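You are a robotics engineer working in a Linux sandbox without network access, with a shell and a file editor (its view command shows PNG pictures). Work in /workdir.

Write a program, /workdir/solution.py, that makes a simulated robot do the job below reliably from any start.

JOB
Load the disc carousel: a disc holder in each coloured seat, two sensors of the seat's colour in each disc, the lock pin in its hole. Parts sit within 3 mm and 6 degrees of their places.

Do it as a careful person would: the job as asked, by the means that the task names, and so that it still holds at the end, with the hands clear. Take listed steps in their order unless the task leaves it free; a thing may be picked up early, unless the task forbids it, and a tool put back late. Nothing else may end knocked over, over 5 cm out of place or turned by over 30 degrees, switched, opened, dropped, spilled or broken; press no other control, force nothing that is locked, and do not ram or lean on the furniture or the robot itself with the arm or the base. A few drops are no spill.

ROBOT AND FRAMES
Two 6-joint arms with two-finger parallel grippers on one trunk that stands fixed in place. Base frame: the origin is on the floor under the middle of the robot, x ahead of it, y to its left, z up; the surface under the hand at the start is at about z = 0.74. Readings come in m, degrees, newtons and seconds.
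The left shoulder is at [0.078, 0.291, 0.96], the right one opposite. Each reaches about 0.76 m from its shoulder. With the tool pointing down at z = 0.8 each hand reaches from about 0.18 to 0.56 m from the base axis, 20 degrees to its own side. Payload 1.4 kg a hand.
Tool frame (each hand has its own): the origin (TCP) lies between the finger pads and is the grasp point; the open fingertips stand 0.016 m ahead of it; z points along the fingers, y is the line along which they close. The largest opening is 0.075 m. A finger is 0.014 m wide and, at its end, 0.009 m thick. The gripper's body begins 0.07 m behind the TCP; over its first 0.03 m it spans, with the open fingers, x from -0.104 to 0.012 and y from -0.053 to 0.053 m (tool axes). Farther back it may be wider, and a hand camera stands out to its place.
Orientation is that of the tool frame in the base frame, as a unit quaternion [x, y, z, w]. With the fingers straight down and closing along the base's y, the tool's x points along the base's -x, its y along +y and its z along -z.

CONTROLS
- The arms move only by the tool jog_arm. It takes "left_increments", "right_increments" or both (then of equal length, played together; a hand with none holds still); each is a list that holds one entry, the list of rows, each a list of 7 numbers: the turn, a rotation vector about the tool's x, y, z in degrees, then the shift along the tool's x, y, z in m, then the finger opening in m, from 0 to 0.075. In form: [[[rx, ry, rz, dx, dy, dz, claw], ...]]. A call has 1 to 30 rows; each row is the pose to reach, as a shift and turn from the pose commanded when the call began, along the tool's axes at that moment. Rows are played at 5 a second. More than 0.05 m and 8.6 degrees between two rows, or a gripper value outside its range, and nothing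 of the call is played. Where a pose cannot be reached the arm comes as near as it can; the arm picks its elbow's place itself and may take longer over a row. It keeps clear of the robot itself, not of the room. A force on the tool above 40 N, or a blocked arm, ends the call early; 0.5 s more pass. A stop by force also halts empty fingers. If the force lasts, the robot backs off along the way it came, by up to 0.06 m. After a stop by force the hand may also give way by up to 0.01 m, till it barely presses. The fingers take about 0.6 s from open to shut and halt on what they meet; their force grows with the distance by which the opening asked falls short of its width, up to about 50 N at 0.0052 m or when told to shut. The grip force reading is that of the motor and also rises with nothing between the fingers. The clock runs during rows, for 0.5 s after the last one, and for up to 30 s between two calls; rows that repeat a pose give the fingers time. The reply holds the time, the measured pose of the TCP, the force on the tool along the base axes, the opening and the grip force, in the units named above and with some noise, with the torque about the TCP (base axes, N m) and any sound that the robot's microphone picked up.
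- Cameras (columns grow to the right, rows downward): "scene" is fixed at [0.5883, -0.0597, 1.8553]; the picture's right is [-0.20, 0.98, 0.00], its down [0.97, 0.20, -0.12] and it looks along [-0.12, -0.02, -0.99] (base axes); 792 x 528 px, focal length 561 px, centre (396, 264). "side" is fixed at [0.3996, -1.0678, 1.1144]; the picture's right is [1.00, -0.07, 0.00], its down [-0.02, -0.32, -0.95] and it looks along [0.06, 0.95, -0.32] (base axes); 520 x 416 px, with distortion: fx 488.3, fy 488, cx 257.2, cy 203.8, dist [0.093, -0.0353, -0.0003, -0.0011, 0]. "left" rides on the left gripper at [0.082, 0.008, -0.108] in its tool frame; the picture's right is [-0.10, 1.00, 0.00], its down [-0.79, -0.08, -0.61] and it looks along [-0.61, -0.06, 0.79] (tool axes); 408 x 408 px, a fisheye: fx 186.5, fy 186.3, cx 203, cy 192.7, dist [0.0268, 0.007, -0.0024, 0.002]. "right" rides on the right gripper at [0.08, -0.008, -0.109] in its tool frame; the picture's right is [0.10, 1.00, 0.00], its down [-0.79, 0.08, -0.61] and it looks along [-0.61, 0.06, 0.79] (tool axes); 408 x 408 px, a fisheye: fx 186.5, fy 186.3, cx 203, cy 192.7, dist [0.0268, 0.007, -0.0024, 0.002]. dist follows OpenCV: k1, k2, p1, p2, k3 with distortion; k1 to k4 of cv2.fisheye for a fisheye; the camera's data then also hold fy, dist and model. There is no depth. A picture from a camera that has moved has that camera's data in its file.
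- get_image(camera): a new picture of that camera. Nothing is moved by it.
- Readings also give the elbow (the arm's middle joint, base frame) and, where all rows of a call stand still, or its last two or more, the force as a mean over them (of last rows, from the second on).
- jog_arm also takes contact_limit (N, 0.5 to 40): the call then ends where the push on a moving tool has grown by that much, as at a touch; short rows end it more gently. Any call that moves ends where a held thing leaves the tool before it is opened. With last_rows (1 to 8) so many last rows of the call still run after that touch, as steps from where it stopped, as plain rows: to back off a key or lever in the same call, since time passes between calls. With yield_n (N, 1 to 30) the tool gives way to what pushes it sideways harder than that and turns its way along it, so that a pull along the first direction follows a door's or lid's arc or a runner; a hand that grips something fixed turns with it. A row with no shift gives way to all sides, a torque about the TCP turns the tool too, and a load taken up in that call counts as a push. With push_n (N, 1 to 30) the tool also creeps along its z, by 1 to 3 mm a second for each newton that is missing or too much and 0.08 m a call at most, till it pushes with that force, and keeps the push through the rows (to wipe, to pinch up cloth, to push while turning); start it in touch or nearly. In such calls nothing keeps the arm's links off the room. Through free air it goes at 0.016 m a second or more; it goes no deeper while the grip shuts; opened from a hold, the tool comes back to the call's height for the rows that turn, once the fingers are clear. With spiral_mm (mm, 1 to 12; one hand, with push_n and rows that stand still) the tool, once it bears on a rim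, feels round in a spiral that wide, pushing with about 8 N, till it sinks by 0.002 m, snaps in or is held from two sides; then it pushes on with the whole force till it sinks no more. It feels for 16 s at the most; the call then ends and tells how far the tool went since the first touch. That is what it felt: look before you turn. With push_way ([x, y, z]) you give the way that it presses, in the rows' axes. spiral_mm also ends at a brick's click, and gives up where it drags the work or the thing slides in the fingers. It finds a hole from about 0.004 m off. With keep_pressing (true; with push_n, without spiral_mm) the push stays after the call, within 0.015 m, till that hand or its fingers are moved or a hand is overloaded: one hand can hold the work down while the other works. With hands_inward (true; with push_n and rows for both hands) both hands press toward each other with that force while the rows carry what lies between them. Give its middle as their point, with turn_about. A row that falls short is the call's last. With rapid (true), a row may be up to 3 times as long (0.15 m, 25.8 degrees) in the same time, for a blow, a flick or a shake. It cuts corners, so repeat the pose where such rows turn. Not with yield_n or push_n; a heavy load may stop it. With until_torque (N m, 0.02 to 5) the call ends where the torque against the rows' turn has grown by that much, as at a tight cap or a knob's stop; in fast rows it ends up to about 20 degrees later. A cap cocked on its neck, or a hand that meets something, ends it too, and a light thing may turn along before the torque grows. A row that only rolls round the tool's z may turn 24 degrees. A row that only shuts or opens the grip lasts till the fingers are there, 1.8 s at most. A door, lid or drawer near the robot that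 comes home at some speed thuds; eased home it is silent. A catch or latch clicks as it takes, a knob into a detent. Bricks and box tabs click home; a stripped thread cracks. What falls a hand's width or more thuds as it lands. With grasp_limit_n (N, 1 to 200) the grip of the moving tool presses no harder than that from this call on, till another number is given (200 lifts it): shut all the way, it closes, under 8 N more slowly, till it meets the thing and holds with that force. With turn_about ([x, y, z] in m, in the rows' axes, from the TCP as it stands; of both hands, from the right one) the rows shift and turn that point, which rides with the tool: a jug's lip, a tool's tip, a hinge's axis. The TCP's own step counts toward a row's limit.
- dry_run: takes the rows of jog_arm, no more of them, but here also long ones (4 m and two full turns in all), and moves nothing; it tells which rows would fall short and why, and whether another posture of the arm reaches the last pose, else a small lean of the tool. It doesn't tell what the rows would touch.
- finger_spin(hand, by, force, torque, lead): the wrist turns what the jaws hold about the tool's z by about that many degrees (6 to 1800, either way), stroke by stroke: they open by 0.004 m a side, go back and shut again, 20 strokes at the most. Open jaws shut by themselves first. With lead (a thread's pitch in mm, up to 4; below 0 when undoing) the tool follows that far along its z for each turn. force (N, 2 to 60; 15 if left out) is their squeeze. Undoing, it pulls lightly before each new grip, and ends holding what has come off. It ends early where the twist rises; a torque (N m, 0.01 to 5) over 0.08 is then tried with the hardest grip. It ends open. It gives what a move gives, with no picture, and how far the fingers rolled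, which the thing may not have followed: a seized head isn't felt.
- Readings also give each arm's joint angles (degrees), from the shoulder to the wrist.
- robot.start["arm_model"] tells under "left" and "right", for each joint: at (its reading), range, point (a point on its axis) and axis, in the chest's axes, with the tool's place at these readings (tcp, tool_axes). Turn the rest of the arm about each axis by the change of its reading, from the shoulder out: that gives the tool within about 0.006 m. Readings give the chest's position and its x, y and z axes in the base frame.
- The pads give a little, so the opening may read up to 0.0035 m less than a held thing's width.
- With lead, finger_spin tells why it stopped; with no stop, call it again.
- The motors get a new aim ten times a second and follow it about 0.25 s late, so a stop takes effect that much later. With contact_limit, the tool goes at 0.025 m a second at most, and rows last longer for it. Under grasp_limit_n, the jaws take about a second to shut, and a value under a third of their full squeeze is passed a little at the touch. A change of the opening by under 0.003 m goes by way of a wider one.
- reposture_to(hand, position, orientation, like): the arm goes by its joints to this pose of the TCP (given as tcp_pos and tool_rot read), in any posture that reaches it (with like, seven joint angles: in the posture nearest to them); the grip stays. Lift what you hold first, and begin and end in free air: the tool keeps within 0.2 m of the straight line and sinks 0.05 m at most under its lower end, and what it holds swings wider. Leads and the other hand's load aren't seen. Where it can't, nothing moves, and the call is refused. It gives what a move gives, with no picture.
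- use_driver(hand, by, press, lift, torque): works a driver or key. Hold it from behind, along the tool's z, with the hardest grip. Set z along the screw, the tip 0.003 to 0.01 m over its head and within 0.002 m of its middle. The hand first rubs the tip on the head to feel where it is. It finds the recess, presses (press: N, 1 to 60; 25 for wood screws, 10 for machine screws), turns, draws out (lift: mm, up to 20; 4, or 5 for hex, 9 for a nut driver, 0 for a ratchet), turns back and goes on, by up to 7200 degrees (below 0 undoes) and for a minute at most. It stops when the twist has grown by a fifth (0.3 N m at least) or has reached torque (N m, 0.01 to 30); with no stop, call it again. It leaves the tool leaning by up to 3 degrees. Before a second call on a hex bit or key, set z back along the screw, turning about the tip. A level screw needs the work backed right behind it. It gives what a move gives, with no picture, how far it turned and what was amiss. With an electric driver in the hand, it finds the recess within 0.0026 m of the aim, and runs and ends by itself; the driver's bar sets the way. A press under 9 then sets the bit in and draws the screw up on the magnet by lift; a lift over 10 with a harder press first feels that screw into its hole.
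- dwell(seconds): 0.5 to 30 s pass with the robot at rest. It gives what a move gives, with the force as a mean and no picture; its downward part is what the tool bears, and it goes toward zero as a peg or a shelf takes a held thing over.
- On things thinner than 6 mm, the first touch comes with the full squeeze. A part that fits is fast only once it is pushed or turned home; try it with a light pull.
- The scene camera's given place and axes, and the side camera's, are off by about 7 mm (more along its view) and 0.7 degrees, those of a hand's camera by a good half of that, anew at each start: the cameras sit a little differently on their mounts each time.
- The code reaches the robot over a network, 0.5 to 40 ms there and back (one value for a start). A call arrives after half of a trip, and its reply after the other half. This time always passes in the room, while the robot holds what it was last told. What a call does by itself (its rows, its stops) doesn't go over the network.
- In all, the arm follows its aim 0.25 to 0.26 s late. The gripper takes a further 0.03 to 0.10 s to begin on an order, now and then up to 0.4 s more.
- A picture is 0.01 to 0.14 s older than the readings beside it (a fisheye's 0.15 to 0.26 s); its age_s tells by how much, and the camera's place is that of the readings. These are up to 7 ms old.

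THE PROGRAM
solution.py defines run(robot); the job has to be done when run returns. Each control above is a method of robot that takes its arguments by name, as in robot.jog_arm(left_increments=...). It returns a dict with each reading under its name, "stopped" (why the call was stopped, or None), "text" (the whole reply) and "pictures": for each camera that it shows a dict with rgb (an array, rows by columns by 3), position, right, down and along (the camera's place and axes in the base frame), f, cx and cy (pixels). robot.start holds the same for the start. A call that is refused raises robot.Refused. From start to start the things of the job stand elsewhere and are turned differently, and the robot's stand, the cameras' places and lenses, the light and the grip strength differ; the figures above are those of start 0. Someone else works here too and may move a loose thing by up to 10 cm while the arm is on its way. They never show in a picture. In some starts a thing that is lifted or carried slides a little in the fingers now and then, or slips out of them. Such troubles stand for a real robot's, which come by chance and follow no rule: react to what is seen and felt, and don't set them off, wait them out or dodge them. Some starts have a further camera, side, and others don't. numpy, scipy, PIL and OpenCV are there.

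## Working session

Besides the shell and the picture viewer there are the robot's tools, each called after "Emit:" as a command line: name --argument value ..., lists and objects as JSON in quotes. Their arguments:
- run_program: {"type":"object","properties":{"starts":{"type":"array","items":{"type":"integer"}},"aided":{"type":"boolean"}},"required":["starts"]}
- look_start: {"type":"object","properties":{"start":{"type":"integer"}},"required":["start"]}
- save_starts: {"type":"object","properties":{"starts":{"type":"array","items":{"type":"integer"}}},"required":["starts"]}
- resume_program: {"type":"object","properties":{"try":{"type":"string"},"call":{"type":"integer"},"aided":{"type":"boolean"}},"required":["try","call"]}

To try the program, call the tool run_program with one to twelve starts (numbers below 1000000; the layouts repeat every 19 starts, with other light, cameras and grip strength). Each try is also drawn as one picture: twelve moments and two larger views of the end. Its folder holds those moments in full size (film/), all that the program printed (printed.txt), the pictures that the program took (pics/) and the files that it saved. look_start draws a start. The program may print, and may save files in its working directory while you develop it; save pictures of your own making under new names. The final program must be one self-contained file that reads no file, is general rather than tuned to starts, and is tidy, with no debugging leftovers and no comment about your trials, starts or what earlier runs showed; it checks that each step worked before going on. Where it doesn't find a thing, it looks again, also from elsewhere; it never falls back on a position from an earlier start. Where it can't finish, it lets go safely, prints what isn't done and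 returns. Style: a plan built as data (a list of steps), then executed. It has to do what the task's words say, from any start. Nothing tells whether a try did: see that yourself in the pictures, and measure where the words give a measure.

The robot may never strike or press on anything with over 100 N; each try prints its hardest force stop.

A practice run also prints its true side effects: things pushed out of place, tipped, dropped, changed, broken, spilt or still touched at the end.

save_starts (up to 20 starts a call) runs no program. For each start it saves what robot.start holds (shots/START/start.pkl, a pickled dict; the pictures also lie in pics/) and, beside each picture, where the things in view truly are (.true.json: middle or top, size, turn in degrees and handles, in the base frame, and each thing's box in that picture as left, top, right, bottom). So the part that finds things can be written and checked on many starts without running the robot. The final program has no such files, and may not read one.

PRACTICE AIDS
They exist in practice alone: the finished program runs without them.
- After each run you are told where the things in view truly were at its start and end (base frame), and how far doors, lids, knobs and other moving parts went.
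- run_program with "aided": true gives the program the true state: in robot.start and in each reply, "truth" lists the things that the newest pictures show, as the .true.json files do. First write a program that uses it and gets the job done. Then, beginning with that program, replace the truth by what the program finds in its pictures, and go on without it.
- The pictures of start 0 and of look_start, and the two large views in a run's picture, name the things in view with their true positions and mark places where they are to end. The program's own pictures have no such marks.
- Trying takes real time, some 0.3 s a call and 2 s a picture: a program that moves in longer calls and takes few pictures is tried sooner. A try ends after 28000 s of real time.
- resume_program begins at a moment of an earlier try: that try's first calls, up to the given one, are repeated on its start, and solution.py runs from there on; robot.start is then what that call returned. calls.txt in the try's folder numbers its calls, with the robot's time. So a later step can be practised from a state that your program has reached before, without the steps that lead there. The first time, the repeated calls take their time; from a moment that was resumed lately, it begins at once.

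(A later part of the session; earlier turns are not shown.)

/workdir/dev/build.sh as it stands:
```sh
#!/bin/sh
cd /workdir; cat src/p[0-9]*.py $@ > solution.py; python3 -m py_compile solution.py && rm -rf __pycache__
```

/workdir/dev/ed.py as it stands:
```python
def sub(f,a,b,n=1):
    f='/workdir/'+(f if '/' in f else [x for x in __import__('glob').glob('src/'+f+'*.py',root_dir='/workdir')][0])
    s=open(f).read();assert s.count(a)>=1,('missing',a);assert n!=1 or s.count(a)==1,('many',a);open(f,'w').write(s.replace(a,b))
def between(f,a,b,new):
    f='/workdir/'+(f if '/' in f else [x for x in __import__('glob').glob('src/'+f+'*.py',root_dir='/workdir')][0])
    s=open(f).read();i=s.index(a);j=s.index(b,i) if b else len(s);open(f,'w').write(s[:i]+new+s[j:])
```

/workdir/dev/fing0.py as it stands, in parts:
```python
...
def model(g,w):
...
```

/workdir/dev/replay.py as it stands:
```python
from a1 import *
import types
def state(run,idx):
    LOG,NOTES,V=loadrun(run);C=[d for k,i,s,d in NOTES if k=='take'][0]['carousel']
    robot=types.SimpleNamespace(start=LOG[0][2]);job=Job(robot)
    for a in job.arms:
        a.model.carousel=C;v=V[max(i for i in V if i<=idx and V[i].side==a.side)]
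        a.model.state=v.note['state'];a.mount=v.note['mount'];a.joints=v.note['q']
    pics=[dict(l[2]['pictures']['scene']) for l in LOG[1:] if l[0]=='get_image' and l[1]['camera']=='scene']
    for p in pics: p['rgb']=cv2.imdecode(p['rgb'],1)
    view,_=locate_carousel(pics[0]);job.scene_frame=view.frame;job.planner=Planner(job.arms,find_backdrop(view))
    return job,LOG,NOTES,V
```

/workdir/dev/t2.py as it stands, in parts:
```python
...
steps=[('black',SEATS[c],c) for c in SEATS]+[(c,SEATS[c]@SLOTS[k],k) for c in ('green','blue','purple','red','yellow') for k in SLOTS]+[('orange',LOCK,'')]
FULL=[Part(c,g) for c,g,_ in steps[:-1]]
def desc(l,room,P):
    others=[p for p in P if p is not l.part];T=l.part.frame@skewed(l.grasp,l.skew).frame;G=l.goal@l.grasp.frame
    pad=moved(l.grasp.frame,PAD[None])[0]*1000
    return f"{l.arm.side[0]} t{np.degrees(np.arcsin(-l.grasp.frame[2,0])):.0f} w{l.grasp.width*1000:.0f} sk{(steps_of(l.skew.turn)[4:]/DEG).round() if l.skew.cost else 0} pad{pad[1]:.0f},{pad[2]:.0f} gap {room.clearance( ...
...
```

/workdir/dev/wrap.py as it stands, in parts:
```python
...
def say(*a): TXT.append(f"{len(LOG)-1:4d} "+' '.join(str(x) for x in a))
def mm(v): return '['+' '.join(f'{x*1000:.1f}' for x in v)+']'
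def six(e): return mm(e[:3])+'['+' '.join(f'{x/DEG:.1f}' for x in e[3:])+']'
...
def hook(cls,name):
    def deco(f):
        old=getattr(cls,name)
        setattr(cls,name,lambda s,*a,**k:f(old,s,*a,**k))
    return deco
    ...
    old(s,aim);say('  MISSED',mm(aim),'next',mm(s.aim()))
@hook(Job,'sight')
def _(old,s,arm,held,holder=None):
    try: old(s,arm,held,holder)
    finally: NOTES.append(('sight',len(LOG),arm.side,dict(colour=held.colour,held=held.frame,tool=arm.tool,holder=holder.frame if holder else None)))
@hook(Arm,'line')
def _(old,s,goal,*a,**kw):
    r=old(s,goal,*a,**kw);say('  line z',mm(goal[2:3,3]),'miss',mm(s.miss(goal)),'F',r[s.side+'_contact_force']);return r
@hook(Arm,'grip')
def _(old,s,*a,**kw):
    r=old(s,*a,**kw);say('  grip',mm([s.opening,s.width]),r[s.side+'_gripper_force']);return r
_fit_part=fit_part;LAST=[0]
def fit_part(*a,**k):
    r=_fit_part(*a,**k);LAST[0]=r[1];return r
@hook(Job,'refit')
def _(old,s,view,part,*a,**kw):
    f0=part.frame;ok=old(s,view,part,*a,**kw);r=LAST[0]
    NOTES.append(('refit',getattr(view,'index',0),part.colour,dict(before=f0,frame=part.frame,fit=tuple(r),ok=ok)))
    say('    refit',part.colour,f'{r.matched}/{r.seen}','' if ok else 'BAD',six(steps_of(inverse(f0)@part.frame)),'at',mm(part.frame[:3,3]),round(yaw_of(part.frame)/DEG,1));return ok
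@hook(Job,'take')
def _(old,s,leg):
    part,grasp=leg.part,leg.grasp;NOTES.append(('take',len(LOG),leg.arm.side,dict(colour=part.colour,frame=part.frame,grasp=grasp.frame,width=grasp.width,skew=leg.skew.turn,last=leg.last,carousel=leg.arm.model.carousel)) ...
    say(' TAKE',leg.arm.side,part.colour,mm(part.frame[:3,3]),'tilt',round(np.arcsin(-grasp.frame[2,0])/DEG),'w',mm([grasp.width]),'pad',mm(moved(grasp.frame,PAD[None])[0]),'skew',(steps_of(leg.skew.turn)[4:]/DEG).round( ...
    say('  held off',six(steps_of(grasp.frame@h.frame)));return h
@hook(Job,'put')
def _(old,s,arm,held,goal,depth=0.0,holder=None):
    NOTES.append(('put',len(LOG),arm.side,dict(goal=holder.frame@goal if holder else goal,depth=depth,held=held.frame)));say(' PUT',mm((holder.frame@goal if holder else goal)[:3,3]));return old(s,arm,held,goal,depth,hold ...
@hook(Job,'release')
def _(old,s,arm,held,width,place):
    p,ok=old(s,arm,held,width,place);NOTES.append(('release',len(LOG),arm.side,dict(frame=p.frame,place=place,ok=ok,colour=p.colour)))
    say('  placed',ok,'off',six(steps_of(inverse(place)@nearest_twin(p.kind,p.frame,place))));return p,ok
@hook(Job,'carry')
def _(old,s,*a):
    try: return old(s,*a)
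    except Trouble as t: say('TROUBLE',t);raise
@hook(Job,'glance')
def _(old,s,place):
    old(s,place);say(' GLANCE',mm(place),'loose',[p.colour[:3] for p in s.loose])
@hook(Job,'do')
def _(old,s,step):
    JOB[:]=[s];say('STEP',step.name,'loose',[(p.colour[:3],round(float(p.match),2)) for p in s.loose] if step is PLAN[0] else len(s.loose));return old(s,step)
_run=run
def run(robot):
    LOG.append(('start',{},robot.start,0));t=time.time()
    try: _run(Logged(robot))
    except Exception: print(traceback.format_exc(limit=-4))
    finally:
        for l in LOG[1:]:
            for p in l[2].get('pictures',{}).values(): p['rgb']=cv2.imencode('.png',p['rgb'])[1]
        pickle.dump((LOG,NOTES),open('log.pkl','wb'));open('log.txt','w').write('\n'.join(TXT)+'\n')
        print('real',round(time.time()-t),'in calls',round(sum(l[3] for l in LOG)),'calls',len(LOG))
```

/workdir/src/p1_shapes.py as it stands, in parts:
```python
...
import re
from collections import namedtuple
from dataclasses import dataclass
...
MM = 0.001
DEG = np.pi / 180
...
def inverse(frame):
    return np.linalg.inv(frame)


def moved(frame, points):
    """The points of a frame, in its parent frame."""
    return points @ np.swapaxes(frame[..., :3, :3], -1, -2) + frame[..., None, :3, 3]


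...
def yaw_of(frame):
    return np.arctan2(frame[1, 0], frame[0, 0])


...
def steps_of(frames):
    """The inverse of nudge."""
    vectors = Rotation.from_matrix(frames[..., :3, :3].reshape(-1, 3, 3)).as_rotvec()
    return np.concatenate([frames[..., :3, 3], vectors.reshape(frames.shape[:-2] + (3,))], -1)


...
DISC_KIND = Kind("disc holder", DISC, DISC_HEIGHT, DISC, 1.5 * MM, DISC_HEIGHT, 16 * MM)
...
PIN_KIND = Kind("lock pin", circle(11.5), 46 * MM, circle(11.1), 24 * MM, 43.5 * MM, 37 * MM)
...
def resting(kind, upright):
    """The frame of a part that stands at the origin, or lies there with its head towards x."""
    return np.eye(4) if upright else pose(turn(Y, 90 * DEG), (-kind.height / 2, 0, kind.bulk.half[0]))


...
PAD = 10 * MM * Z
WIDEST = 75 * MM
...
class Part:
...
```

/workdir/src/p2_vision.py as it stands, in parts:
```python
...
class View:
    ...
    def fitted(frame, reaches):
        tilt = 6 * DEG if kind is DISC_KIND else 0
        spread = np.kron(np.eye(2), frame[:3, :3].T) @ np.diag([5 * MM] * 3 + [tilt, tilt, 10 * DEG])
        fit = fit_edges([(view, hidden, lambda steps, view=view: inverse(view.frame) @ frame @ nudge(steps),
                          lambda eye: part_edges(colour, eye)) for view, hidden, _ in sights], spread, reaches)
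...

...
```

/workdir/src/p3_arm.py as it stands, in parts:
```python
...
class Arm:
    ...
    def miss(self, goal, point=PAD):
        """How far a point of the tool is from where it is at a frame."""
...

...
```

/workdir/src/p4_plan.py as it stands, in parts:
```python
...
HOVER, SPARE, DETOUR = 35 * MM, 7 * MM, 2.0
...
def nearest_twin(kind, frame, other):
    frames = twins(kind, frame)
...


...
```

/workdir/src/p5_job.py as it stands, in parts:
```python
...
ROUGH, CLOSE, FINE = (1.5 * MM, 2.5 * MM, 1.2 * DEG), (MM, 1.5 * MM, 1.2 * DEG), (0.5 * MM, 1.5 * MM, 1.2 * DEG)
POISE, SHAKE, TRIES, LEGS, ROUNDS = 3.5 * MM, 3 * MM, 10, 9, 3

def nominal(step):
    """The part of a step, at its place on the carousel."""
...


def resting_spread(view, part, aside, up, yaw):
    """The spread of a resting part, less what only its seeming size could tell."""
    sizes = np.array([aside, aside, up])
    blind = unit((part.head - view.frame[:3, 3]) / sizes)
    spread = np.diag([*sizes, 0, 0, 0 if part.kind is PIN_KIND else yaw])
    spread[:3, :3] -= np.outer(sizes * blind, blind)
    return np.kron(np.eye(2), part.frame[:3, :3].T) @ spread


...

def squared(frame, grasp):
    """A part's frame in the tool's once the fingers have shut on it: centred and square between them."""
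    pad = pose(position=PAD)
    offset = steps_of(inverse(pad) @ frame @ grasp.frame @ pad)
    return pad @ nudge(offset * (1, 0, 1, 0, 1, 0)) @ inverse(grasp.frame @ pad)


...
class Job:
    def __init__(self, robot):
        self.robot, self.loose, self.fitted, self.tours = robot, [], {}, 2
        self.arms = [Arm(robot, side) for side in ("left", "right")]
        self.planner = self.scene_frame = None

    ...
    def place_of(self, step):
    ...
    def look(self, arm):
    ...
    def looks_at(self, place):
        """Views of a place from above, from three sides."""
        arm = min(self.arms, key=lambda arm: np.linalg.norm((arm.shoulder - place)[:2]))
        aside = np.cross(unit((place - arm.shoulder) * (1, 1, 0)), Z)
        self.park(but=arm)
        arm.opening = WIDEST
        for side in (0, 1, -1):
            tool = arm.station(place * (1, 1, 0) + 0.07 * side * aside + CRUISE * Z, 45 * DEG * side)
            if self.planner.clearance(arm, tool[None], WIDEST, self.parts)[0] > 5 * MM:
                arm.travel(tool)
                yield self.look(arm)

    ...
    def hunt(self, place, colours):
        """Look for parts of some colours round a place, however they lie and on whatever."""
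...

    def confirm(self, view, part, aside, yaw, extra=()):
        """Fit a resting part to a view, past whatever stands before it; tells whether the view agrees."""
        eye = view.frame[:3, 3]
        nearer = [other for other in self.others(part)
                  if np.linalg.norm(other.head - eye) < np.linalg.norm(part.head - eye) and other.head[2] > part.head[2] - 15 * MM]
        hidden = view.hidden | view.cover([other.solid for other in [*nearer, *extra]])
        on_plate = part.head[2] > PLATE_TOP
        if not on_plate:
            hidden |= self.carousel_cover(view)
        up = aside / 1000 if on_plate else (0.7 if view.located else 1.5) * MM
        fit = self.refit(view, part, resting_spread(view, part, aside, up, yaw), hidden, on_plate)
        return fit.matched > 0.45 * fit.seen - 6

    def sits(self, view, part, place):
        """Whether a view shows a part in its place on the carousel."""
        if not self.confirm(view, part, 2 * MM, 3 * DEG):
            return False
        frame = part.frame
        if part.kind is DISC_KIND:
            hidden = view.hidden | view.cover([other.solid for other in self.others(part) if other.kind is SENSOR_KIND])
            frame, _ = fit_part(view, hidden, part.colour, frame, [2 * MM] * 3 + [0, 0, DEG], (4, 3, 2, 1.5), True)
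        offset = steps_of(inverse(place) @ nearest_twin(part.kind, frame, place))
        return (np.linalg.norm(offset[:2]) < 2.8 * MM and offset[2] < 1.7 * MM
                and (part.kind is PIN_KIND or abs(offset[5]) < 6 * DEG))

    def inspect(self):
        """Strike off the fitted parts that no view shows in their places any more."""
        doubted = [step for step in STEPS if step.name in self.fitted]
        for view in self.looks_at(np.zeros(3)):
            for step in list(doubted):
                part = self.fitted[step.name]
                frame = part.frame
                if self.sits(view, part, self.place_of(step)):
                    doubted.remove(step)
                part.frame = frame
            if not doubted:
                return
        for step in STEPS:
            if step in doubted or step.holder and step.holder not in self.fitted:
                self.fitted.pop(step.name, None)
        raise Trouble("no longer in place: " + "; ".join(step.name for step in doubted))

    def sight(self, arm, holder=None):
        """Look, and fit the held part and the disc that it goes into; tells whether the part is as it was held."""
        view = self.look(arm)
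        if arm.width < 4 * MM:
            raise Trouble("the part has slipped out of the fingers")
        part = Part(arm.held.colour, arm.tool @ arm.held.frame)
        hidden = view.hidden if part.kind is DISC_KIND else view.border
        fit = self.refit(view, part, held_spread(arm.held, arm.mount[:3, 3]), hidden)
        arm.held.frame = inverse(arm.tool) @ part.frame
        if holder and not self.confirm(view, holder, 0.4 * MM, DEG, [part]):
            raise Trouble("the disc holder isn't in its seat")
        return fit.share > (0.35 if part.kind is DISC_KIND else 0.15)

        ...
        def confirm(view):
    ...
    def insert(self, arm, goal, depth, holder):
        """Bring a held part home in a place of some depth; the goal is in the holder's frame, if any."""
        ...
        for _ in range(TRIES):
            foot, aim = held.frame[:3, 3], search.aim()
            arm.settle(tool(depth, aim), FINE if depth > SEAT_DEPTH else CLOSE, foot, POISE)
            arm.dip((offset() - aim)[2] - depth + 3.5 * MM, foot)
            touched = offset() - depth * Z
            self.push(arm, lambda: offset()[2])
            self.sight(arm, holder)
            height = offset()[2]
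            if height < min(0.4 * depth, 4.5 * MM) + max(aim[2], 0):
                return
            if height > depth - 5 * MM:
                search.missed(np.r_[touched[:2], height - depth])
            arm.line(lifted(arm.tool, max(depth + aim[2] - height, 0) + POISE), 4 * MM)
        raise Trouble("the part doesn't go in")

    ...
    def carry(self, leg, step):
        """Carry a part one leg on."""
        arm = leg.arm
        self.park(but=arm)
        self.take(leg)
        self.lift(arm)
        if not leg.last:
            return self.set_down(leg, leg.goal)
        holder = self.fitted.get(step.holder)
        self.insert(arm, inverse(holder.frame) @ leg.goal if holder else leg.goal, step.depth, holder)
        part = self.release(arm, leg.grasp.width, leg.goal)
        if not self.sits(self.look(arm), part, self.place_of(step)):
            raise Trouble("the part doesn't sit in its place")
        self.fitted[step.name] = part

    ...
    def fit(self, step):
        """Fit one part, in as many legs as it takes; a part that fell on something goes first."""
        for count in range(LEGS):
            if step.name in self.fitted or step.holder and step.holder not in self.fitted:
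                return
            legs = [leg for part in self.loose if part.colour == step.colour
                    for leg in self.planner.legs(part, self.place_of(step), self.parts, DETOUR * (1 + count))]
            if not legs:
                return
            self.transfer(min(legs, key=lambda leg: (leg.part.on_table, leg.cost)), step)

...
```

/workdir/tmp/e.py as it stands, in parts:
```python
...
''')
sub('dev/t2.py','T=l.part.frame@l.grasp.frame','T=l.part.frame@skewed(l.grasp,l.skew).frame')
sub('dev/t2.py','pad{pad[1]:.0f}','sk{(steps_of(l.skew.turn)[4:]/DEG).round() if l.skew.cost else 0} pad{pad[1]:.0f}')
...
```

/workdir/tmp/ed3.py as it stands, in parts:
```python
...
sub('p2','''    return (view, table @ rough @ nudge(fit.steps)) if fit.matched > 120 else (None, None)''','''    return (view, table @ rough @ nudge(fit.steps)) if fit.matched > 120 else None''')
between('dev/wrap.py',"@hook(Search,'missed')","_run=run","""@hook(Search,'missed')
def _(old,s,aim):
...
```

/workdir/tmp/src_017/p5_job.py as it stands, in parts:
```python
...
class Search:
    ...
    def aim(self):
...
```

```bash
cd /workdir && python3 - <<'E'
import sys;sys.path.insert(0,'dev')
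from ed import *
sub('p5','0 if part.kind is PIN_KIND else yaw','0 if part.kind is PIN_KIND and part.upright else yaw')
sub('p5','''        arm.opening = WIDEST
        for side''','''        for side''')
sub('p5','def confirm(self, view, part, aside, yaw, extra=()):','def confirm(self, view, part, aside, yaw, extra=(), least=0):')
sub('p5','return fit.matched > 0.45 * fit.seen - 6','return fit.matched >= max(0.45 * fit.seen - 6, least)')
between('p5','        if not self.confirm(view, part, 2 * MM, 3 * DEG):\n            return False','    def inspect','''        seen = self.confirm(view, part, 2 * MM, 3 * DEG, least=8)
        offset = steps_of(inverse(place) @ nearest_twin(part.kind, part.frame, place))
        return seen and np.linalg.norm(offset[:3]) < 2.8 * MM and (part.kind is PIN_KIND or abs(offset[5]) < 6 * DEG)

''')
sub('p5','''        if not self.sits(self.look(arm), part, self.place_of(step)):
''','''        view = self.look(arm)
        if not self.sits(view, part, self.place_of(step)) or part.kind is DISC_KIND and rise(view, part) > 1.7 * MM:
''')
sub('p5','''def squared(''','''def rise(view, disc):
    """How much higher than thought a disc on the carousel is, by its size in a close view."""
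    _, fit = fit_part(view, view.hidden, disc.colour, disc.frame, [2 * MM] * 3 + [0, 0, DEG], (4, 3, 2, 1.5), True)
    return fit.steps[2]


def squared(''')
sub('p5','if height < min(0.4 * depth, 4.5 * MM) + max(aim[2], 0):','if height < min(depth - 3.5 * MM, 4.5 * MM) + max(aim[2], 0):')
sub('p5','POISE, SHAKE, TRIES, LEGS, ROUNDS = 3.5 * MM, 3 * MM, 10, 9, 3','''POISE, SHAKE = 3.5 * MM, 3 * MM
# At the most: tries at a hole, carries for a step, rounds of a stage, tours of the table.
TRIES, LEGS, ROUNDS, TOURS = 8, 12, 2, 2''')
sub('p5','''        self.robot, self.loose, self.fitted, self.tours = robot, [], {}, 2
''','''        self.robot, self.loose, self.fitted = robot, [], {}
        self.tours, self.carries = TOURS, Counter()
''')
sub('p1','from collections import namedtuple','from collections import Counter, namedtuple')
sub('p5','''        for count in range(LEGS):
            if step.name in self.fitted or step.holder and step.holder not in self.fitted:
                return
            legs = [leg for part in self.loose if part.colour == step.colour
                    for leg in self.planner.legs(part, self.place_of(step), self.parts, DETOUR * (1 + count))]
''','''        while step.name not in self.fitted and step.holder in (None, *self.fitted) and self.carries[step.name] < LEGS:
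            self.carries[step.name] += 1
            legs = [leg for part in self.loose if part.colour == step.colour
                    for leg in self.planner.legs(part, self.place_of(step), self.parts, DETOUR * self.carries[step.name])]
''')
sub('p5','''            if step in doubted or step.holder and step.holder not in self.fitted:''','''            if step in doubted or step.holder not in (None, *self.fitted):''')
sub('p5','''            if step in doubted or''','''            if step.name in doubted or''')
sub('p5','''        doubted = [step for step in STEPS if step.name in self.fitted]
''','''        doubted = {step.name: step for step in STEPS if step.name in self.fitted}
''')
sub('p5','''            for step in list(doubted):''','''            for step in list(doubted.values()):''')
sub('p5','doubted.remove(step)','del doubted[step.name]')
sub('p5','"; ".join(step.name for step in doubted)','"; ".join(doubted)')
between('dev/wrap.py',"@hook(Job,'sight')","@hook(Arm,'line')",'''@hook(Job,'sight')
def _(old,s,arm,holder=None):
    try: return old(s,arm,holder)
    finally: NOTES.append(('sight',len(LOG),arm.side,dict(colour=arm.held.colour,held=arm.held.frame,tool=arm.tool,holder=holder.frame if holder else None)))
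@hook(Arm,'press')
def _(old,s,drop,shake=0.0):
    t=s.tool;p=s.held.frame[:3,3];old(s,drop,shake);say('  press',mm([drop,shake]),'moved',mm(s.miss(t,p)),'F',LOG[-1][2][s.side+'_contact_force'])
''')
between('dev/wrap.py',"_fit_part=fit_part","_run=run",'''@hook(Job,'refit')
def _(old,s,view,part,*a,**kw):
    f0=part.frame;r=old(s,view,part,*a,**kw)
    NOTES.append(('refit',getattr(view,'index',0),part.colour,dict(before=f0,frame=part.frame,fit=tuple(r))))
    say('    refit',part.colour,f'{r.matched}/{r.seen}',six(steps_of(inverse(f0)@part.frame)),'at',mm(part.frame[:3,3]),round(yaw_of(part.frame)/DEG,1));return r
def pd(p): return f"{p.colour[:3]}{'' if p.upright else '_'}{mm(p.head)}{round(yaw_of(p.frame@inverse(resting(p.kind,p.upright)))/DEG)}/{p.match:.2f}"
@hook(Job,'take')
def _(old,s,leg):
    part,grasp=leg.part,leg.grasp;NOTES.append(('take',len(LOG),leg.arm.side,dict(colour=part.colour,frame=part.frame,grasp=grasp.frame,width=grasp.width,skew=leg.skew.turn,last=leg.last,carousel=leg.arm.model.carousel,parts=[(p.colour,p.frame) for p in s.loose],fitted={k:(p.colour,p.frame) for k,p in s.fitted.items()})))
    say(' TAKE',leg.arm.side,pd(part),'tilt',round(np.arcsin(-(part.frame@grasp.frame)[2,0])/DEG),'w',mm([grasp.width]),'pad',mm(moved(grasp.frame,PAD[None])[0]),'skew',(steps_of(leg.skew.turn)[4:]/DEG).round(),'cost',round(leg.cost,1),'last',leg.last);old(s,leg)
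    say('  held off',six(steps_of(grasp.frame@leg.arm.held.frame)))
@hook(Job,'insert')
def _(old,s,arm,goal,depth,holder):
    NOTES.append(('put',len(LOG),arm.side,dict(goal=holder.frame@goal if holder else goal,depth=depth,held=arm.held.frame)));say(' PUT',mm((holder.frame@goal if holder else goal)[:3,3]));return old(s,arm,goal,depth,holder)
@hook(Job,'set_down')
def _(old,s,leg,place):
    NOTES.append(('put',len(LOG),leg.arm.side,dict(goal=place,depth=0,held=leg.arm.held.frame)));say(' DOWN',pd(Part(leg.part.colour,place)),'tilt',round(np.arcsin(-(place@leg.grasp.frame)[2,0])/DEG));return old(s,leg,place)
@hook(Job,'sits')
def _(old,s,view,p,place):
    ok=old(s,view,p,place);NOTES.append(('sits',len(LOG),'',dict(frame=p.frame,place=place,ok=ok,colour=p.colour)))
    say('  sits' if ok else '  NOT SITS',p.colour,'off',six(steps_of(inverse(place)@nearest_twin(p.kind,p.frame,place))));return ok
@hook(Job,'attempt')
def _(old,s,action,*a):
    def act(*a):
        try: action(*a)
        except (Trouble,s.robot.Refused) as t: say('TROUBLE',t);raise
    return old(s,act,*a)
@hook(Job,'hunt')
def _(old,s,place,colours):
    n=len(s.loose);i=len(LOG);old(s,place,colours);say(' HUNT',mm(place),colours,'found',[pd(p) for p in s.loose[n:]])
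    NOTES.append(('hunt',len(LOG),'',dict(first=i,place=place,colours=colours,parts=[(p.colour,p.frame) for p in s.loose[:n]],fitted={k:(p.colour,p.frame) for k,p in s.fitted.items()},found=[(p.colour,p.frame) for p in s.loose[n:]])))
@hook(Job,'fit')
def _(old,s,step):
    if step.name in s.fitted: return
    JOB[:]=[s];say('STEP',step.name,'loose',[(p.colour[:3],round(float(p.match),2)) for p in s.loose] if step is STEPS[0] else len(s.loose));old(s,step)
    if step.name not in s.fitted: say('GAVE UP',[pd(p) for p in s.loose])
''')
sub('dev/t2.py',"def desc(l,room,P):","def desc(l,room,P):")
E
sh dev/build.sh dev/wrap.py; export OMP_NUM_THREADS=1 OPENBLAS_NUM_THREADS=1; cat > /tmp/x.py <<'E'
import sys;sys.path.insert(0,'/workdir/dev')
from replay import *
from t2 import desc
job,LOG,NOTES,V=state('017_9',630)
job.fitted={s.name:nominal(s) for s in STEPS if s.colour in('black','green','blue')}
def pd(p): return f"{p.colour[:3]}{'' if p.upright else '_'}{(p.head*1000).round(1)}{round(yaw_of(p.frame@inverse(resting(p.kind,p.upright)))/DEG)}/{p.match:.2f}"
for idx,place in (((473,484,506),(0.07,0,0)),((515,519,528),(-0.12,-0.13,0))):
    for i in idx: V[i].located=True
    job.looks_at=lambda place:[V[i] for i in idx]
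    t=time.time();job.hunt(np.array(place),['purple']);print([pd(p) for p in job.loose],time.time()-t)
for p in job.loose:
    t=time.time()
    for l in job.planner.legs(p,nominal(STEPS[9]).frame,job.parts): print(pd(p),desc(l,job.planner,job.parts),Part('purple',l.goal).upright,[round(np.arcsin(-(F@l.grasp.frame)[2,0])/DEG) for F in (p.frame,l.goal)])
    print(time.time()-t)
E
python3 /tmp/x.py
```

```text
['pur_[100.7  94.9  50.8]46/0.90'] 1.2306404113769531
['pur_[100.7  94.9  50.8]46/0.90', 'pur_[ -87.9 -119.2    5.5]153/0.92'] 0.9496991634368896
pur_[100.7  94.9  50.8]46/0.90 l t-0 w36 sk0 pad0,18 gap 4/11 elb 43/128 c7.5 ->[-0.14  0.18] False [22, 22]
pur_[100.7  94.9  50.8]46/0.90 l t-0 w36 sk0 pad0,18 gap 4/11 elb 43/123 c7.5 ->[-0.09  0.18] False [22, 22]
pur_[100.7  94.9  50.8]46/0.90 l t-0 w36 sk0 pad0,18 gap 4/11 elb 43/113 c7.5 ->[-0.04  0.19] False [22, 22]
pur_[100.7  94.9  50.8]46/0.90 l t-0 w36 sk0 pad0,18 gap 4/11 elb 43/131 c7.5 ->[-0.14  0.22] False [22, 22]
pur_[100.7  94.9  50.8]46/0.90 l t-0 w36 sk0 pad0,18 gap 4/11 elb 43/125 c7.5 ->[-0.09  0.23] False [22, 22]
pur_[100.7  94.9  50.8]46/0.90 l t-0 w36 sk0 pad0,18 gap 4/11 elb 43/115 c7.5 ->[-0.04  0.24] False [22, 22]
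pur_[100.7  94.9  50.8]46/0.90 l t-0 w36 sk0 pad0,18 gap 4/11 elb 43/114 c7.6 ->[-0.1   0.16] False [22, 22]
pur_[100.7  94.9  50.8]46/0.90 l t-0 w36 sk0 pad0,18 gap 4/11 elb 43/117 c8.8 ->[-0.1   0.21] False [22, 22]
pur_[100.7  94.9  50.8]46/0.90 l t-0 w36 sk0 pad0,18 gap 4/11 elb 43/103 c9.5 ->[-0.06  0.2 ] False [22, 22]
pur_[100.7  94.9  50.8]46/0.90 l t-66 w25 sk0 pad0,31 gap 4/4 elb 29/98 c12.8 ->[-0.11  0.13] False [-24, -24]
pur_[100.7  94.9  50.8]46/0.90 l t-66 w25 sk0 pad0,31 gap 4/11 elb 29/103 c11.1 ->[-0.11  0.27] False [-24, -24]
pur_[100.7  94.9  50.8]46/0.90 l t-66 w25 sk0 pad0,31 gap 4/11 elb 29/88 c11.1 ->[-0.06  0.25] False [-24, -24]
1.952604055404663
0.993898868560791
```

```bash
cd /workdir; ls; wc src/*; cat dev/build.sh
```

```text
dev
pics
runs
shots
solution.py
src
start0
tmp
  278  1411 10892 src/p1_shapes.py
  465  2935 23522 src/p2_vision.py
  406  2646 22441 src/p3_arm.py
  177  1354 10097 src/p4_plan.py
  464  2763 22737 src/p5_job.py
 1790 11109 89689 total
#!/bin/sh
cd /workdir; cat src/p[0-9]*.py $@ > solution.py; python3 -m py_compile solution.py && rm -rf __pycache__
```

```bash
cd /workdir; cat src/p1_shapes.py src/p4_plan.py
```

```text
"""Load the disc carousel: five disc holders, two sensors in each, then the lock pin.

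All work is done in the carousel's frame: origin on the table under its axle, x towards
the purple seat, z up. Lengths are in metres. The motors' readings are some degrees off,
so each arm is calibrated on the coloured seats, and every grasp and every insertion is
aimed with the hand's camera.
"""
import re
from collections import Counter, namedtuple
from dataclasses import dataclass

import cv2
import numpy as np
from scipy import ndimage
from scipy.spatial.transform import Rotation

MM = 0.001
DEG = np.pi / 180
X, Y, Z = np.eye(3)


class Trouble(Exception):
    """A step did not work."""


# ---------------------------------------------------------------- poses

def turn(axis, angle):
    """Rotation matrices about one unit axis."""
    x, y, z = axis
    cross = np.array([[0, -z, y], [z, 0, -x], [-y, x, 0]])
    angle = np.asarray(angle, float)[..., None, None]
    return np.eye(3) + np.sin(angle) * cross + (1 - np.cos(angle)) * (cross @ cross)


def pose(rotation=np.eye(3), position=(0, 0, 0)):
    position = np.asarray(position, float)
    frames = np.zeros(np.broadcast_shapes(rotation.shape[:-2], position.shape[:-1]) + (4, 4))
    frames[..., :3, :3], frames[..., :3, 3], frames[..., 3, 3] = rotation, position, 1
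    return frames


def inverse(frame):
    return np.linalg.inv(frame)


def moved(frame, points):
    """The points of a frame, in its parent frame."""
    return points @ np.swapaxes(frame[..., :3, :3], -1, -2) + frame[..., None, :3, 3]


def lifted(frame, height):
    return pose(position=height * Z) @ frame


def standing(x, y, z=0.0, yaw=0.0):
    return pose(turn(Z, yaw), (x, y, z))


def yaw_of(frame):
    return np.arctan2(frame[1, 0], frame[0, 0])


def levelled(frame, like):
    """A frame with the height and the attitude of another one."""
    return pose(turn(Z, yaw_of(frame @ inverse(like))) @ like[:3, :3], (*frame[:2, 3], like[2, 3]))


def nudge(steps):
    """The frames of (shift, rotation vector) six-vectors."""
    steps = np.asarray(steps, float)
    rotation = Rotation.from_rotvec(steps[..., 3:].reshape(-1, 3)).as_matrix()
    return pose(rotation.reshape(steps.shape[:-1] + (3, 3)), steps[..., :3])


def steps_of(frames):
    """The inverse of nudge."""
    vectors = Rotation.from_matrix(frames[..., :3, :3].reshape(-1, 3, 3)).as_rotvec()
    return np.concatenate([frames[..., :3, 3], vectors.reshape(frames.shape[:-2] + (3,))], -1)


def pointing(heading, tilt):
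    """Tool axes with the fingers down, tilted towards a heading; they close across it."""
    return turn(Z, heading) @ turn(Y, -np.asarray(tilt)) @ np.diag([-1.0, 1.0, -1.0])


def unit(vectors):
    return vectors / (np.linalg.norm(vectors, axis=-1, keepdims=True) + 1e-12)


# ---------------------------------------------------------------- shapes

class Section:
    """A convex cross-section: a box with round corners, cut off at x = flat (all in mm)."""

    def __init__(self, half_x, half_y, corner=0.0, flat=np.inf):
        self.half, self.corner, self.flat = np.array([half_x, half_y]) * MM, corner * MM, flat * MM
        angles = (np.arange(144) + 0.5) * 2.5 * DEG
        points = 1.5 * self.half * np.c_[np.cos(angles), np.sin(angles)]
        for _ in range(2):
            slopes = [self.gap(points + step) - self.gap(points - step) for step in np.eye(2) * 1e-5]
            self.normals = unit(np.stack(slopes, -1))
            for _ in range(30):
                points = points * (1 - self.gap(points) / self.half.max() / 1.5)[:, None]
        self.points = points

    def gap(self, points):
        """The distance of points from the section; below zero inside it."""
        beyond = np.abs(points[..., :2]) - self.half + self.corner
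        u, v = beyond[..., 0], beyond[..., 1]
        box = np.hypot(np.maximum(u, 0), np.maximum(v, 0)) + np.minimum(np.maximum(u, v), 0)
        return np.maximum(box - self.corner, points[..., 0] - self.flat)

    def prism(self, low, high):
        return np.vstack([np.c_[self.points[::4], np.full(36, z)] for z in (low, high)])


def circle(radius, flat=np.inf):
    return Section(radius, radius, radius, flat)


TABLE_HEIGHT = 0.74
PLATE, PLATE_BOTTOM, PLATE_TOP = circle(136.5), 34 * MM, 46 * MM
RING, RING_TOP = circle(37.3), 52 * MM
SEAT, SEAT_DEPTH = circle(29.65, flat=26.35), RING_TOP - PLATE_TOP
SEATS = {colour: standing(0, 0, PLATE_TOP, 72 * DEG * index) @ standing(92 * MM, 0)
         for index, colour in enumerate(("purple", "red", "yellow", "green", "blue"))}
DISC, DISC_HEIGHT = circle(29, flat=25.3), 20 * MM
MARK, MARK_PLACE = Section(1.63, 11.1), standing(24.07 * MM, 0, 20.3 * MM)
SLOT, SLOT_DEPTH = Section(6.25, 14.75, 4.75), 9 * MM
SLOTS = {"inner": standing(-13 * MM, 0, DISC_HEIGHT - SLOT_DEPTH),
         "outer": standing(13 * MM, 0, DISC_HEIGHT - SLOT_DEPTH)}
LOCK_RING, LOCK_HOLE, LOCK_DEPTH = circle(12.1), circle(8), 24 * MM
LOCK = standing(-116 * MM, 0, PLATE_TOP - LOCK_DEPTH)

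# A kind of part: its bulk, the piece of it that is told by colour, and where it is gripped.
Kind = namedtuple("Kind", "name bulk height head head_low head_top grip_height")
DISC_KIND = Kind("disc holder", DISC, DISC_HEIGHT, DISC, 1.5 * MM, DISC_HEIGHT, 16 * MM)
SENSOR_KIND = Kind("sensor", Section(5.5, 14, 3), 36 * MM, Section(5.3, 12.55, 3.5), 21.3 * MM, 36.7 * MM, 26 * MM)
PIN_KIND = Kind("lock pin", circle(11.5), 46 * MM, circle(11.1), 24 * MM, 43.5 * MM, 37 * MM)
FALLEN = circle(23)


def head_of(kind):
    return (kind.head_low + kind.head_top) / 2 * Z


def resting(kind, upright):
    """The frame of a part that stands at the origin, or lies there with its head towards x."""
    return np.eye(4) if upright else pose(turn(Y, 90 * DEG), (-kind.height / 2, 0, kind.bulk.half[0]))


# The parts by colour: kind, number, paint, and hue and saturation against the table's colour.
Sort = namedtuple("Sort", "kind count paint hue saturation")
SORTS = {"black": Sort(DISC_KIND, 5, None, None, None),
         "green": Sort(SENSOR_KIND, 2, (55, 150, 75), 125, 0.55),
         "blue": Sort(SENSOR_KIND, 2, (55, 105, 205), -138, 0.55),
         "purple": Sort(SENSOR_KIND, 2, (150, 70, 180), -59, 0.40),
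         "red": Sort(SENSOR_KIND, 2, (210, 55, 55), 3, 0.95),
         "yellow": Sort(SENSOR_KIND, 2, (235, 180, 45), 36, 0.80),
         "orange": Sort(PIN_KIND, 1, (230, 80, 35), 11, 1.2)}


def similar(colour, other):
    """Whether two colours may be taken for each other."""
    return "black" in (colour, other) or abs(SORTS[colour].hue - SORTS[other].hue) < 20


# Upright prisms that the hands keep clear of: the carousel with its foot, racks and bin.
Obstacle = namedtuple("Obstacle", "section frame top")
STATION = [Obstacle(PLATE, standing(0, 0), PLATE_TOP),
           *[Obstacle(RING, seat, RING_TOP) for seat in SEATS.values()],
           Obstacle(Section(136, 80), standing(0, 0), 12 * MM),
           Obstacle(Section(20, 111), standing(-3 * MM, -292 * MM), 13 * MM),
           Obstacle(Section(20, 111), standing(-95 * MM, -292 * MM), 13 * MM),
           Obstacle(Section(24, 24), standing(91 * MM, -235 * MM), 31 * MM),
           Obstacle(Section(120, 95), standing(395 * MM, 390 * MM), 130 * MM)]
# The robot's own shoulder plate, in the base frame, with the room that the robot keeps round it.
TRUNK = Obstacle(Section(160, 390), standing(10 * MM, 0), 0.885)


def least_gaps(points, obstacles):
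    """The least distance of each set of points from some obstacles, up to 2 cm."""
    least, low, high = np.full(len(points), 0.02), points.min(1), points.max(1)
    for section, frame, top in obstacles:
        beyond = np.maximum(low - frame[:3, 3], frame[:3, 3] - high)[:, :2].max(1)
        near = (beyond < np.linalg.norm(section.half) + 0.02) & (low[:, 2] < top + 0.02)
        if near.any():
            aside, above = section.gap(moved(inverse(frame), points[near])), points[near, :, 2] - top
            gaps = np.where((aside > 0) & (above > 0), np.hypot(aside, above), np.maximum(aside, above))
            least[near] = np.minimum(least[near], gaps.min(1))
    return least


# A finger's sections along the tool's z: z, near edge, far edge, thickness.
FINGER = MM * np.array([[17, 6.1, -6.2, 2.4], [8, 6.5, -14.2, 3.7], [0, 6.4, -20.3, 5.1],
                        [-10, 6.4, -26.5, 7.0], [-20, 7.1, -32.8, 10.3], [-32, 6.9, -40.7, 15.4],
                        [-44, 7.3, -49.9, 20.1], [-50, 12, -90, 23], [-70, 12, -90, 23]])
PAD = 10 * MM * Z
WIDEST = 75 * MM


def finger_at(heights):
    return [np.interp(-heights, -FINGER[:, 0], column) for column in FINGER[:, 1:].T]


def finger_points(opening, heights, across):
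    """Points of both fingers, by finger and height."""
    near, far, thickness = finger_at(heights)
    x = near[:, None] + (far - near)[:, None] * np.linspace(0, 1, across)
    faces = [np.stack(np.broadcast_arrays(x, y, heights[:, None]), -1)
             for y in (opening / 2, opening / 2 + thickness[:, None])]
    finger = np.concatenate(faces, 1)
    return np.stack([finger, finger * (1, -1, 1)])


def box_points(low, high, counts):
    axes = [np.linspace(*span) for span in zip(low, high, counts)]
    return MM * np.stack(np.meshgrid(*axes), -1).reshape(-1, 3)


BODY = box_points((-104, -53, -70), (12, 53, -100), (7, 7, 2))
CAMERA_BOX = box_points((-13, -13, -26), (13, 13, 1), (3, 3, 2))


def hand_points(opening, mount):
    heights = MM * np.array([17, 12, 6, 0, -8, -16, -25, -35, -44, -50])
    return np.vstack([finger_points(opening, heights, 4).reshape(-1, 3), BODY, moved(mount, CAMERA_BOX)])


@dataclass(eq=False)
class Part:
    colour: str
    frame: np.ndarray
    error: float = np.inf
    match: float = 0.0
    view: object = None
    failures: tuple = ()

    @property
    def kind(self):
        return SORTS[self.colour].kind

    @property
    def upright(self):
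        return bool(self.frame[2, 2] > 0.7)

    @property
    def on_table(self):
        return self.solid[:, 2].min() < 3 * MM

    @property
    def solid(self):
        return moved(self.frame, self.kind.bulk.prism(0, self.kind.height))

    @property
    def obstacle(self):
        if self.upright:
            return Obstacle(self.kind.bulk, self.frame, self.solid[:, 2].max())
        return Obstacle(FALLEN, pose(position=self.solid.mean(0)), self.solid[:, 2].max())

    @property
    def head(self):
        return moved(self.frame, head_of(self.kind)[None])[0]

    @property
    def merit(self):
        return self.match ** 2 / self.error

    def distance(self, other):
        return np.linalg.norm((self.head - other.head)[:2])

    def may_be(self, other):
        """Whether this sighting may be of a part that is known already."""
        doubt = 2 * self.error * (self.colour == other.colour)
        return self.distance(other) < self.kind.bulk.half.min() + other.kind.bulk.half.min() + doubt


# ---------------------------------------------------------------- choosing grasps and ways

HEADINGS = np.arange(24) * 15 * DEG
TILTS = np.array([-40, -32, -24, -16, -8, 0, 8, 16, 22, 28, 33, 37, 41, 45, 50]) * DEG
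HOVER, SPARE, DETOUR = 35 * MM, 7 * MM, 2.0
SEATED_TOP = PLATE_TOP + DISC_HEIGHT

# The tool's frame in the part's, the part's width there, and how little the grasp is liked.
Grasp = namedtuple("Grasp", "frame width cost")
# How far the fingers may be rolled and turned on a sensor, which they square up as they shut.
Skew = namedtuple("Skew", "turn widening cost")
SKEWS = [Skew(pose(turn(Z, yaw * DEG) @ turn(Y, roll * DEG)), (abs(roll) / 8 + abs(yaw) / 4) * MM,
              3 * bool(roll or yaw) + (abs(roll) + abs(yaw)) / 12)
         for yaw in (0, -16, 16) for roll in (0, -12, 12, -24, 24)]
# One carry: who takes which part, how, and to which frame; the last one ends in the part's place.
Leg = namedtuple("Leg", "arm part grasp skew goal last cost")


def holds_of(kind, upright, heading, tilt):
    """Where the pads may take a resting part from a heading: point, width there, and cost."""
    across, (thin, wide) = abs(np.sin(heading)), 2 * kind.head.half
    centre = kind.grip_height * Z
    if not upright:
        low = MM * (5 + 7 * np.cos(tilt) + 6 * abs(np.sin(tilt))) * Z
        if across < 0.001:
            return [(low + 13 * MM * X + up * MM * Z, wide, up) for up in (0, 3)]
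        return [(low + up * MM * Z, kind.height, 2 + up) for up in (0, 3) if across > 0.999 and kind is SENSOR_KIND]
    if kind is PIN_KIND:
        return [(centre, wide, 0.0)]
    if kind is DISC_KIND:
        short = wide / 2 - DISC.flat if across > 0.999 else 0
        return [(centre - short / 2 * X + up * MM * Z, wide - short, up / 2) for up in (0, 4) if short or across < 0.72]
    if across > 0.999:
        return [(centre + MM * (along * Y + up * Z), thin, (abs(along) + up) / 6) for along in (-7, 0, 7) for up in (0, 7)]
    return [(centre + 6 * MM * Z, wide, 1.0)] if across < 0.001 else []


GRASPS = {(kind, upright): [Grasp(inverse(resting(kind, upright)) @ pose(axes, point - axes @ PAD),
                                  width, cost + (tilt / (28 * DEG)) ** 2)
                            for heading in HEADINGS for tilt, axes in zip(TILTS, pointing(heading, TILTS))
                            for point, width, cost in holds_of(kind, upright, heading, tilt)]
          for kind in (DISC_KIND, SENSOR_KIND, PIN_KIND) for upright in (True, False)}


def skewed(grasp, skew):
    """A grasp as it is before the fingers shut."""
    pad = pose(position=moved(grasp.frame, PAD[None])[0])
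    allowed = grasp.width < 15 * MM or not skew.cost
    return Grasp(pad @ skew.turn @ inverse(pad) @ grasp.frame, grasp.width + skew.widening,
                 grasp.cost + skew.cost if allowed else np.inf)


def twins(kind, frame):
    """The frames in which a part looks the same as in the given one."""
    yaws = {DISC_KIND: HEADINGS[:1], SENSOR_KIND: HEADINGS[::12], PIN_KIND: HEADINGS}[kind]
    return frame @ pose(turn(Z, yaws))


def nearest_twin(kind, frame, other):
    frames = twins(kind, frame)
    return frames[(frames[:, :3, :3] * other[:3, :3]).sum((1, 2)).argmax()]


def shortfall(value, enough, scale):
    return (np.maximum(enough - value, 0) / scale) ** 2


def poor_sight(part, eyes):
    """The cost of seeing a part at a flat angle, or only past the carousel's edge."""
    rays = unit(eyes - part.head)
    passing = part.head + rays / np.maximum(rays[:, 2:], 0.05) * max(SEATED_TOP - part.head[2], 0)
    return shortfall(rays[:, 2], 0.6, 0.3) + 1.5 * (PLATE.gap(passing) < 0) * (part.head[2] < PLATE_TOP)


class Planner:
    """Chooses arm, grasp and way for a part, clear of everything else."""

    def __init__(self, arms, backdrop):
        self.arms, self.backdrop = arms, backdrop

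    def clearance(self, arm, tools, opening, parts):
        """How far the hand stays from anything at each of some tool frames."""
        hand = hand_points(min(opening, WIDEST), arm.mount)
        points = moved(tools, hand)
        x, y, z = np.moveaxis(points, -1, 0)
        card = 0.87 * (np.interp(y, *self.backdrop, left=9, right=9) - x + np.minimum(z, 0.3) / 1.8)
        return np.min([np.minimum(z + 6 * MM, card).min(1),
                       least_gaps(points, STATION + [part.obstacle for part in parts]),
                       least_gaps(moved(arm.chain.forward(arm.reach(tools)[0]), hand), [TRUNK])], 0)

    def costs(self, arm, frames, grasps, parts, exactness=1.0):
        """For each frame of a part and each grasp: the cost of the arm being there.

        A nearly straight arm is unsteady, which matters the more, the more exact it has to be.
        """
        tools = frames[:, None] @ np.array([grasp.frame for grasp in grasps])
        joints, margins = arm.reach(tools)
        margins = np.minimum(margins, arm.reach(lifted(tools, exactness * 12 * MM))[1])
        widths = np.array([grasp.width for grasp in grasps])
        costs = (shortfall(margins, 10 * DEG, 7 * DEG) + shortfall(joints[..., 2], 42 * DEG, 8 * DEG)
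                 + exactness * shortfall(joints[..., 2], 58 * DEG, 30 * DEG))
        costs[margins < 2 * DEG] = np.inf
        for width in set(widths):
            chosen = np.isfinite(costs) & (widths == width)
            if chosen.any():
                gaps = self.clearance(arm, tools[chosen], width + SPARE, parts)
                costs[chosen] += np.where(gaps > MM, shortfall(gaps, 12 * MM, 7 * MM) + shortfall(gaps, 4 * MM, 2 * MM), np.inf)
        return costs

    def takes(self, part, others):
        """For each arm and grasp: the least cost of picking a part up, and the skew for that."""
        costs = []
        for skew in SKEWS if part.kind is SENSOR_KIND and part.upright else SKEWS[:1]:
            grasps = [skewed(grasp, skew) for grasp in GRASPS[part.kind, part.upright]]
            tools = part.frame @ np.array([grasp.frame for grasp in grasps])
            costs.append(np.array([self.costs(arm, part.frame[None], grasps, others)[0]
                                   + poor_sight(part, (tools @ arm.mount)[:, :3, 3]) for arm in self.arms])
                         + [grasp.cost for grasp in grasps])
            for arm, tool in part.failures:
                apart = np.linalg.norm(steps_of(inverse(tool) @ tools)[:, 3:], axis=1)
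                costs[-1][self.arms.index(arm)] += 5 * np.exp(-apart / (20 * DEG))
            if costs[0].min() < SKEWS[1].cost:
                break
        return np.min(costs, 0), np.argmin(costs, 0)

    def spots(self, arms, kind, upright, others):
        """Frames at free places on the table, by place and yaw, in which a part may be set down."""
        grid = box_points((-120, -300, 0), (240, 300, 0), (25, 41, 1))
        gaps = np.min([section.gap(moved(inverse(frame), grid))
                       for section, frame, _ in STATION + [other.obstacle for other in others]]
                      + [np.interp(grid[:, 1], *self.backdrop) - grid[:, 0]], 0)
        gaps -= (kind.bulk if upright else FALLEN).half.max()
        stretch = np.array([np.linalg.norm((grid - arm.shoulder)[:, :2], axis=1) for arm in arms])
        merit = np.minimum(gaps, 45 * MM) * 3 - np.maximum(np.abs(stretch - 0.36).max(0), 0.06)
        merit[gaps < 10 * MM] = -np.inf
        spots = []
        while len(spots) < 6 and np.isfinite(merit.max()):
            spots.append(grid[merit.argmax()])
            merit[np.linalg.norm(grid - spots[-1], axis=1) < 40 * MM] = -np.inf
        return pose(turn(Z, HEADINGS), np.array(spots)[:, None]) @ resting(kind, upright)

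    def parking(self, leg, parts):
        """The best frame in which to set a part down again as it was taken."""
        frames = np.concatenate(self.spots([leg.arm], leg.part.kind, leg.part.upright, parts))
        return frames[self.costs(leg.arm, frames, [leg.grasp], parts).argmin()]

    def legs(self, part, goal, parts, detour=DETOUR, later=()):
        """Ways to carry a part on: to its goal, or else to a spot from which that is easier.

        A lying part has to be stood on the table first, and before that to lie flat on it.
        The later parts will be on the carousel by the time a part is fetched from its spot.
        """
        others = [other for other in parts if other is not part]
        kind, grasps = part.kind, GRASPS[part.kind, part.upright]
        goals = twins(kind, goal)
        if not part.upright:
            goals = np.concatenate([frames for arm in self.arms for frames in self.spots([arm], kind, True, others)[:3]])
        takes, skews = self.takes(part, others)
        puts = np.array([self.costs(arm, goals, grasps, others, 3.0 if part.upright else 1.0) for arm in self.arms])
        direct = takes[:, None] + puts + (0 if part.upright or part.on_table else np.inf)
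        a, g, k = np.unravel_index(direct.argmin(), direct.shape)
        legs = [Leg(self.arms[a], part, grasps[k], SKEWS[skews[a, k]], goals[g], part.upright, direct.min())]
        onward = puts.min(1) + [grasp.cost for grasp in grasps]
        bounds = takes.min(1)[:, None] + onward.min(1) + detour
        for a, b in sorted(np.ndindex(bounds.shape), key=lambda pair: bounds[pair]):
            if bounds[a, b] >= min(leg.cost for leg in legs):
                break
            firsts, seconds = np.argsort(takes[a])[:16], np.argsort(onward[b])[:16]
            for frames in self.spots([self.arms[a], self.arms[b]], kind, part.upright, others):
                down = self.costs(self.arms[a], frames, [grasps[k] for k in firsts], others)
                up = self.costs(self.arms[b], frames, [grasps[k] for k in seconds], others + list(later))
                total = takes[a, firsts] + down + (up + onward[b, seconds]).min(1)[:, None] + detour
                y, k = np.unravel_index(total.argmin(), total.shape)
                legs.append(Leg(self.arms[a], part, grasps[firsts[k]], SKEWS[skews[a, firsts[k]]],
                                frames[y], False, total.min()))
        return [leg for leg in legs if np.isfinite(leg.cost)]
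```

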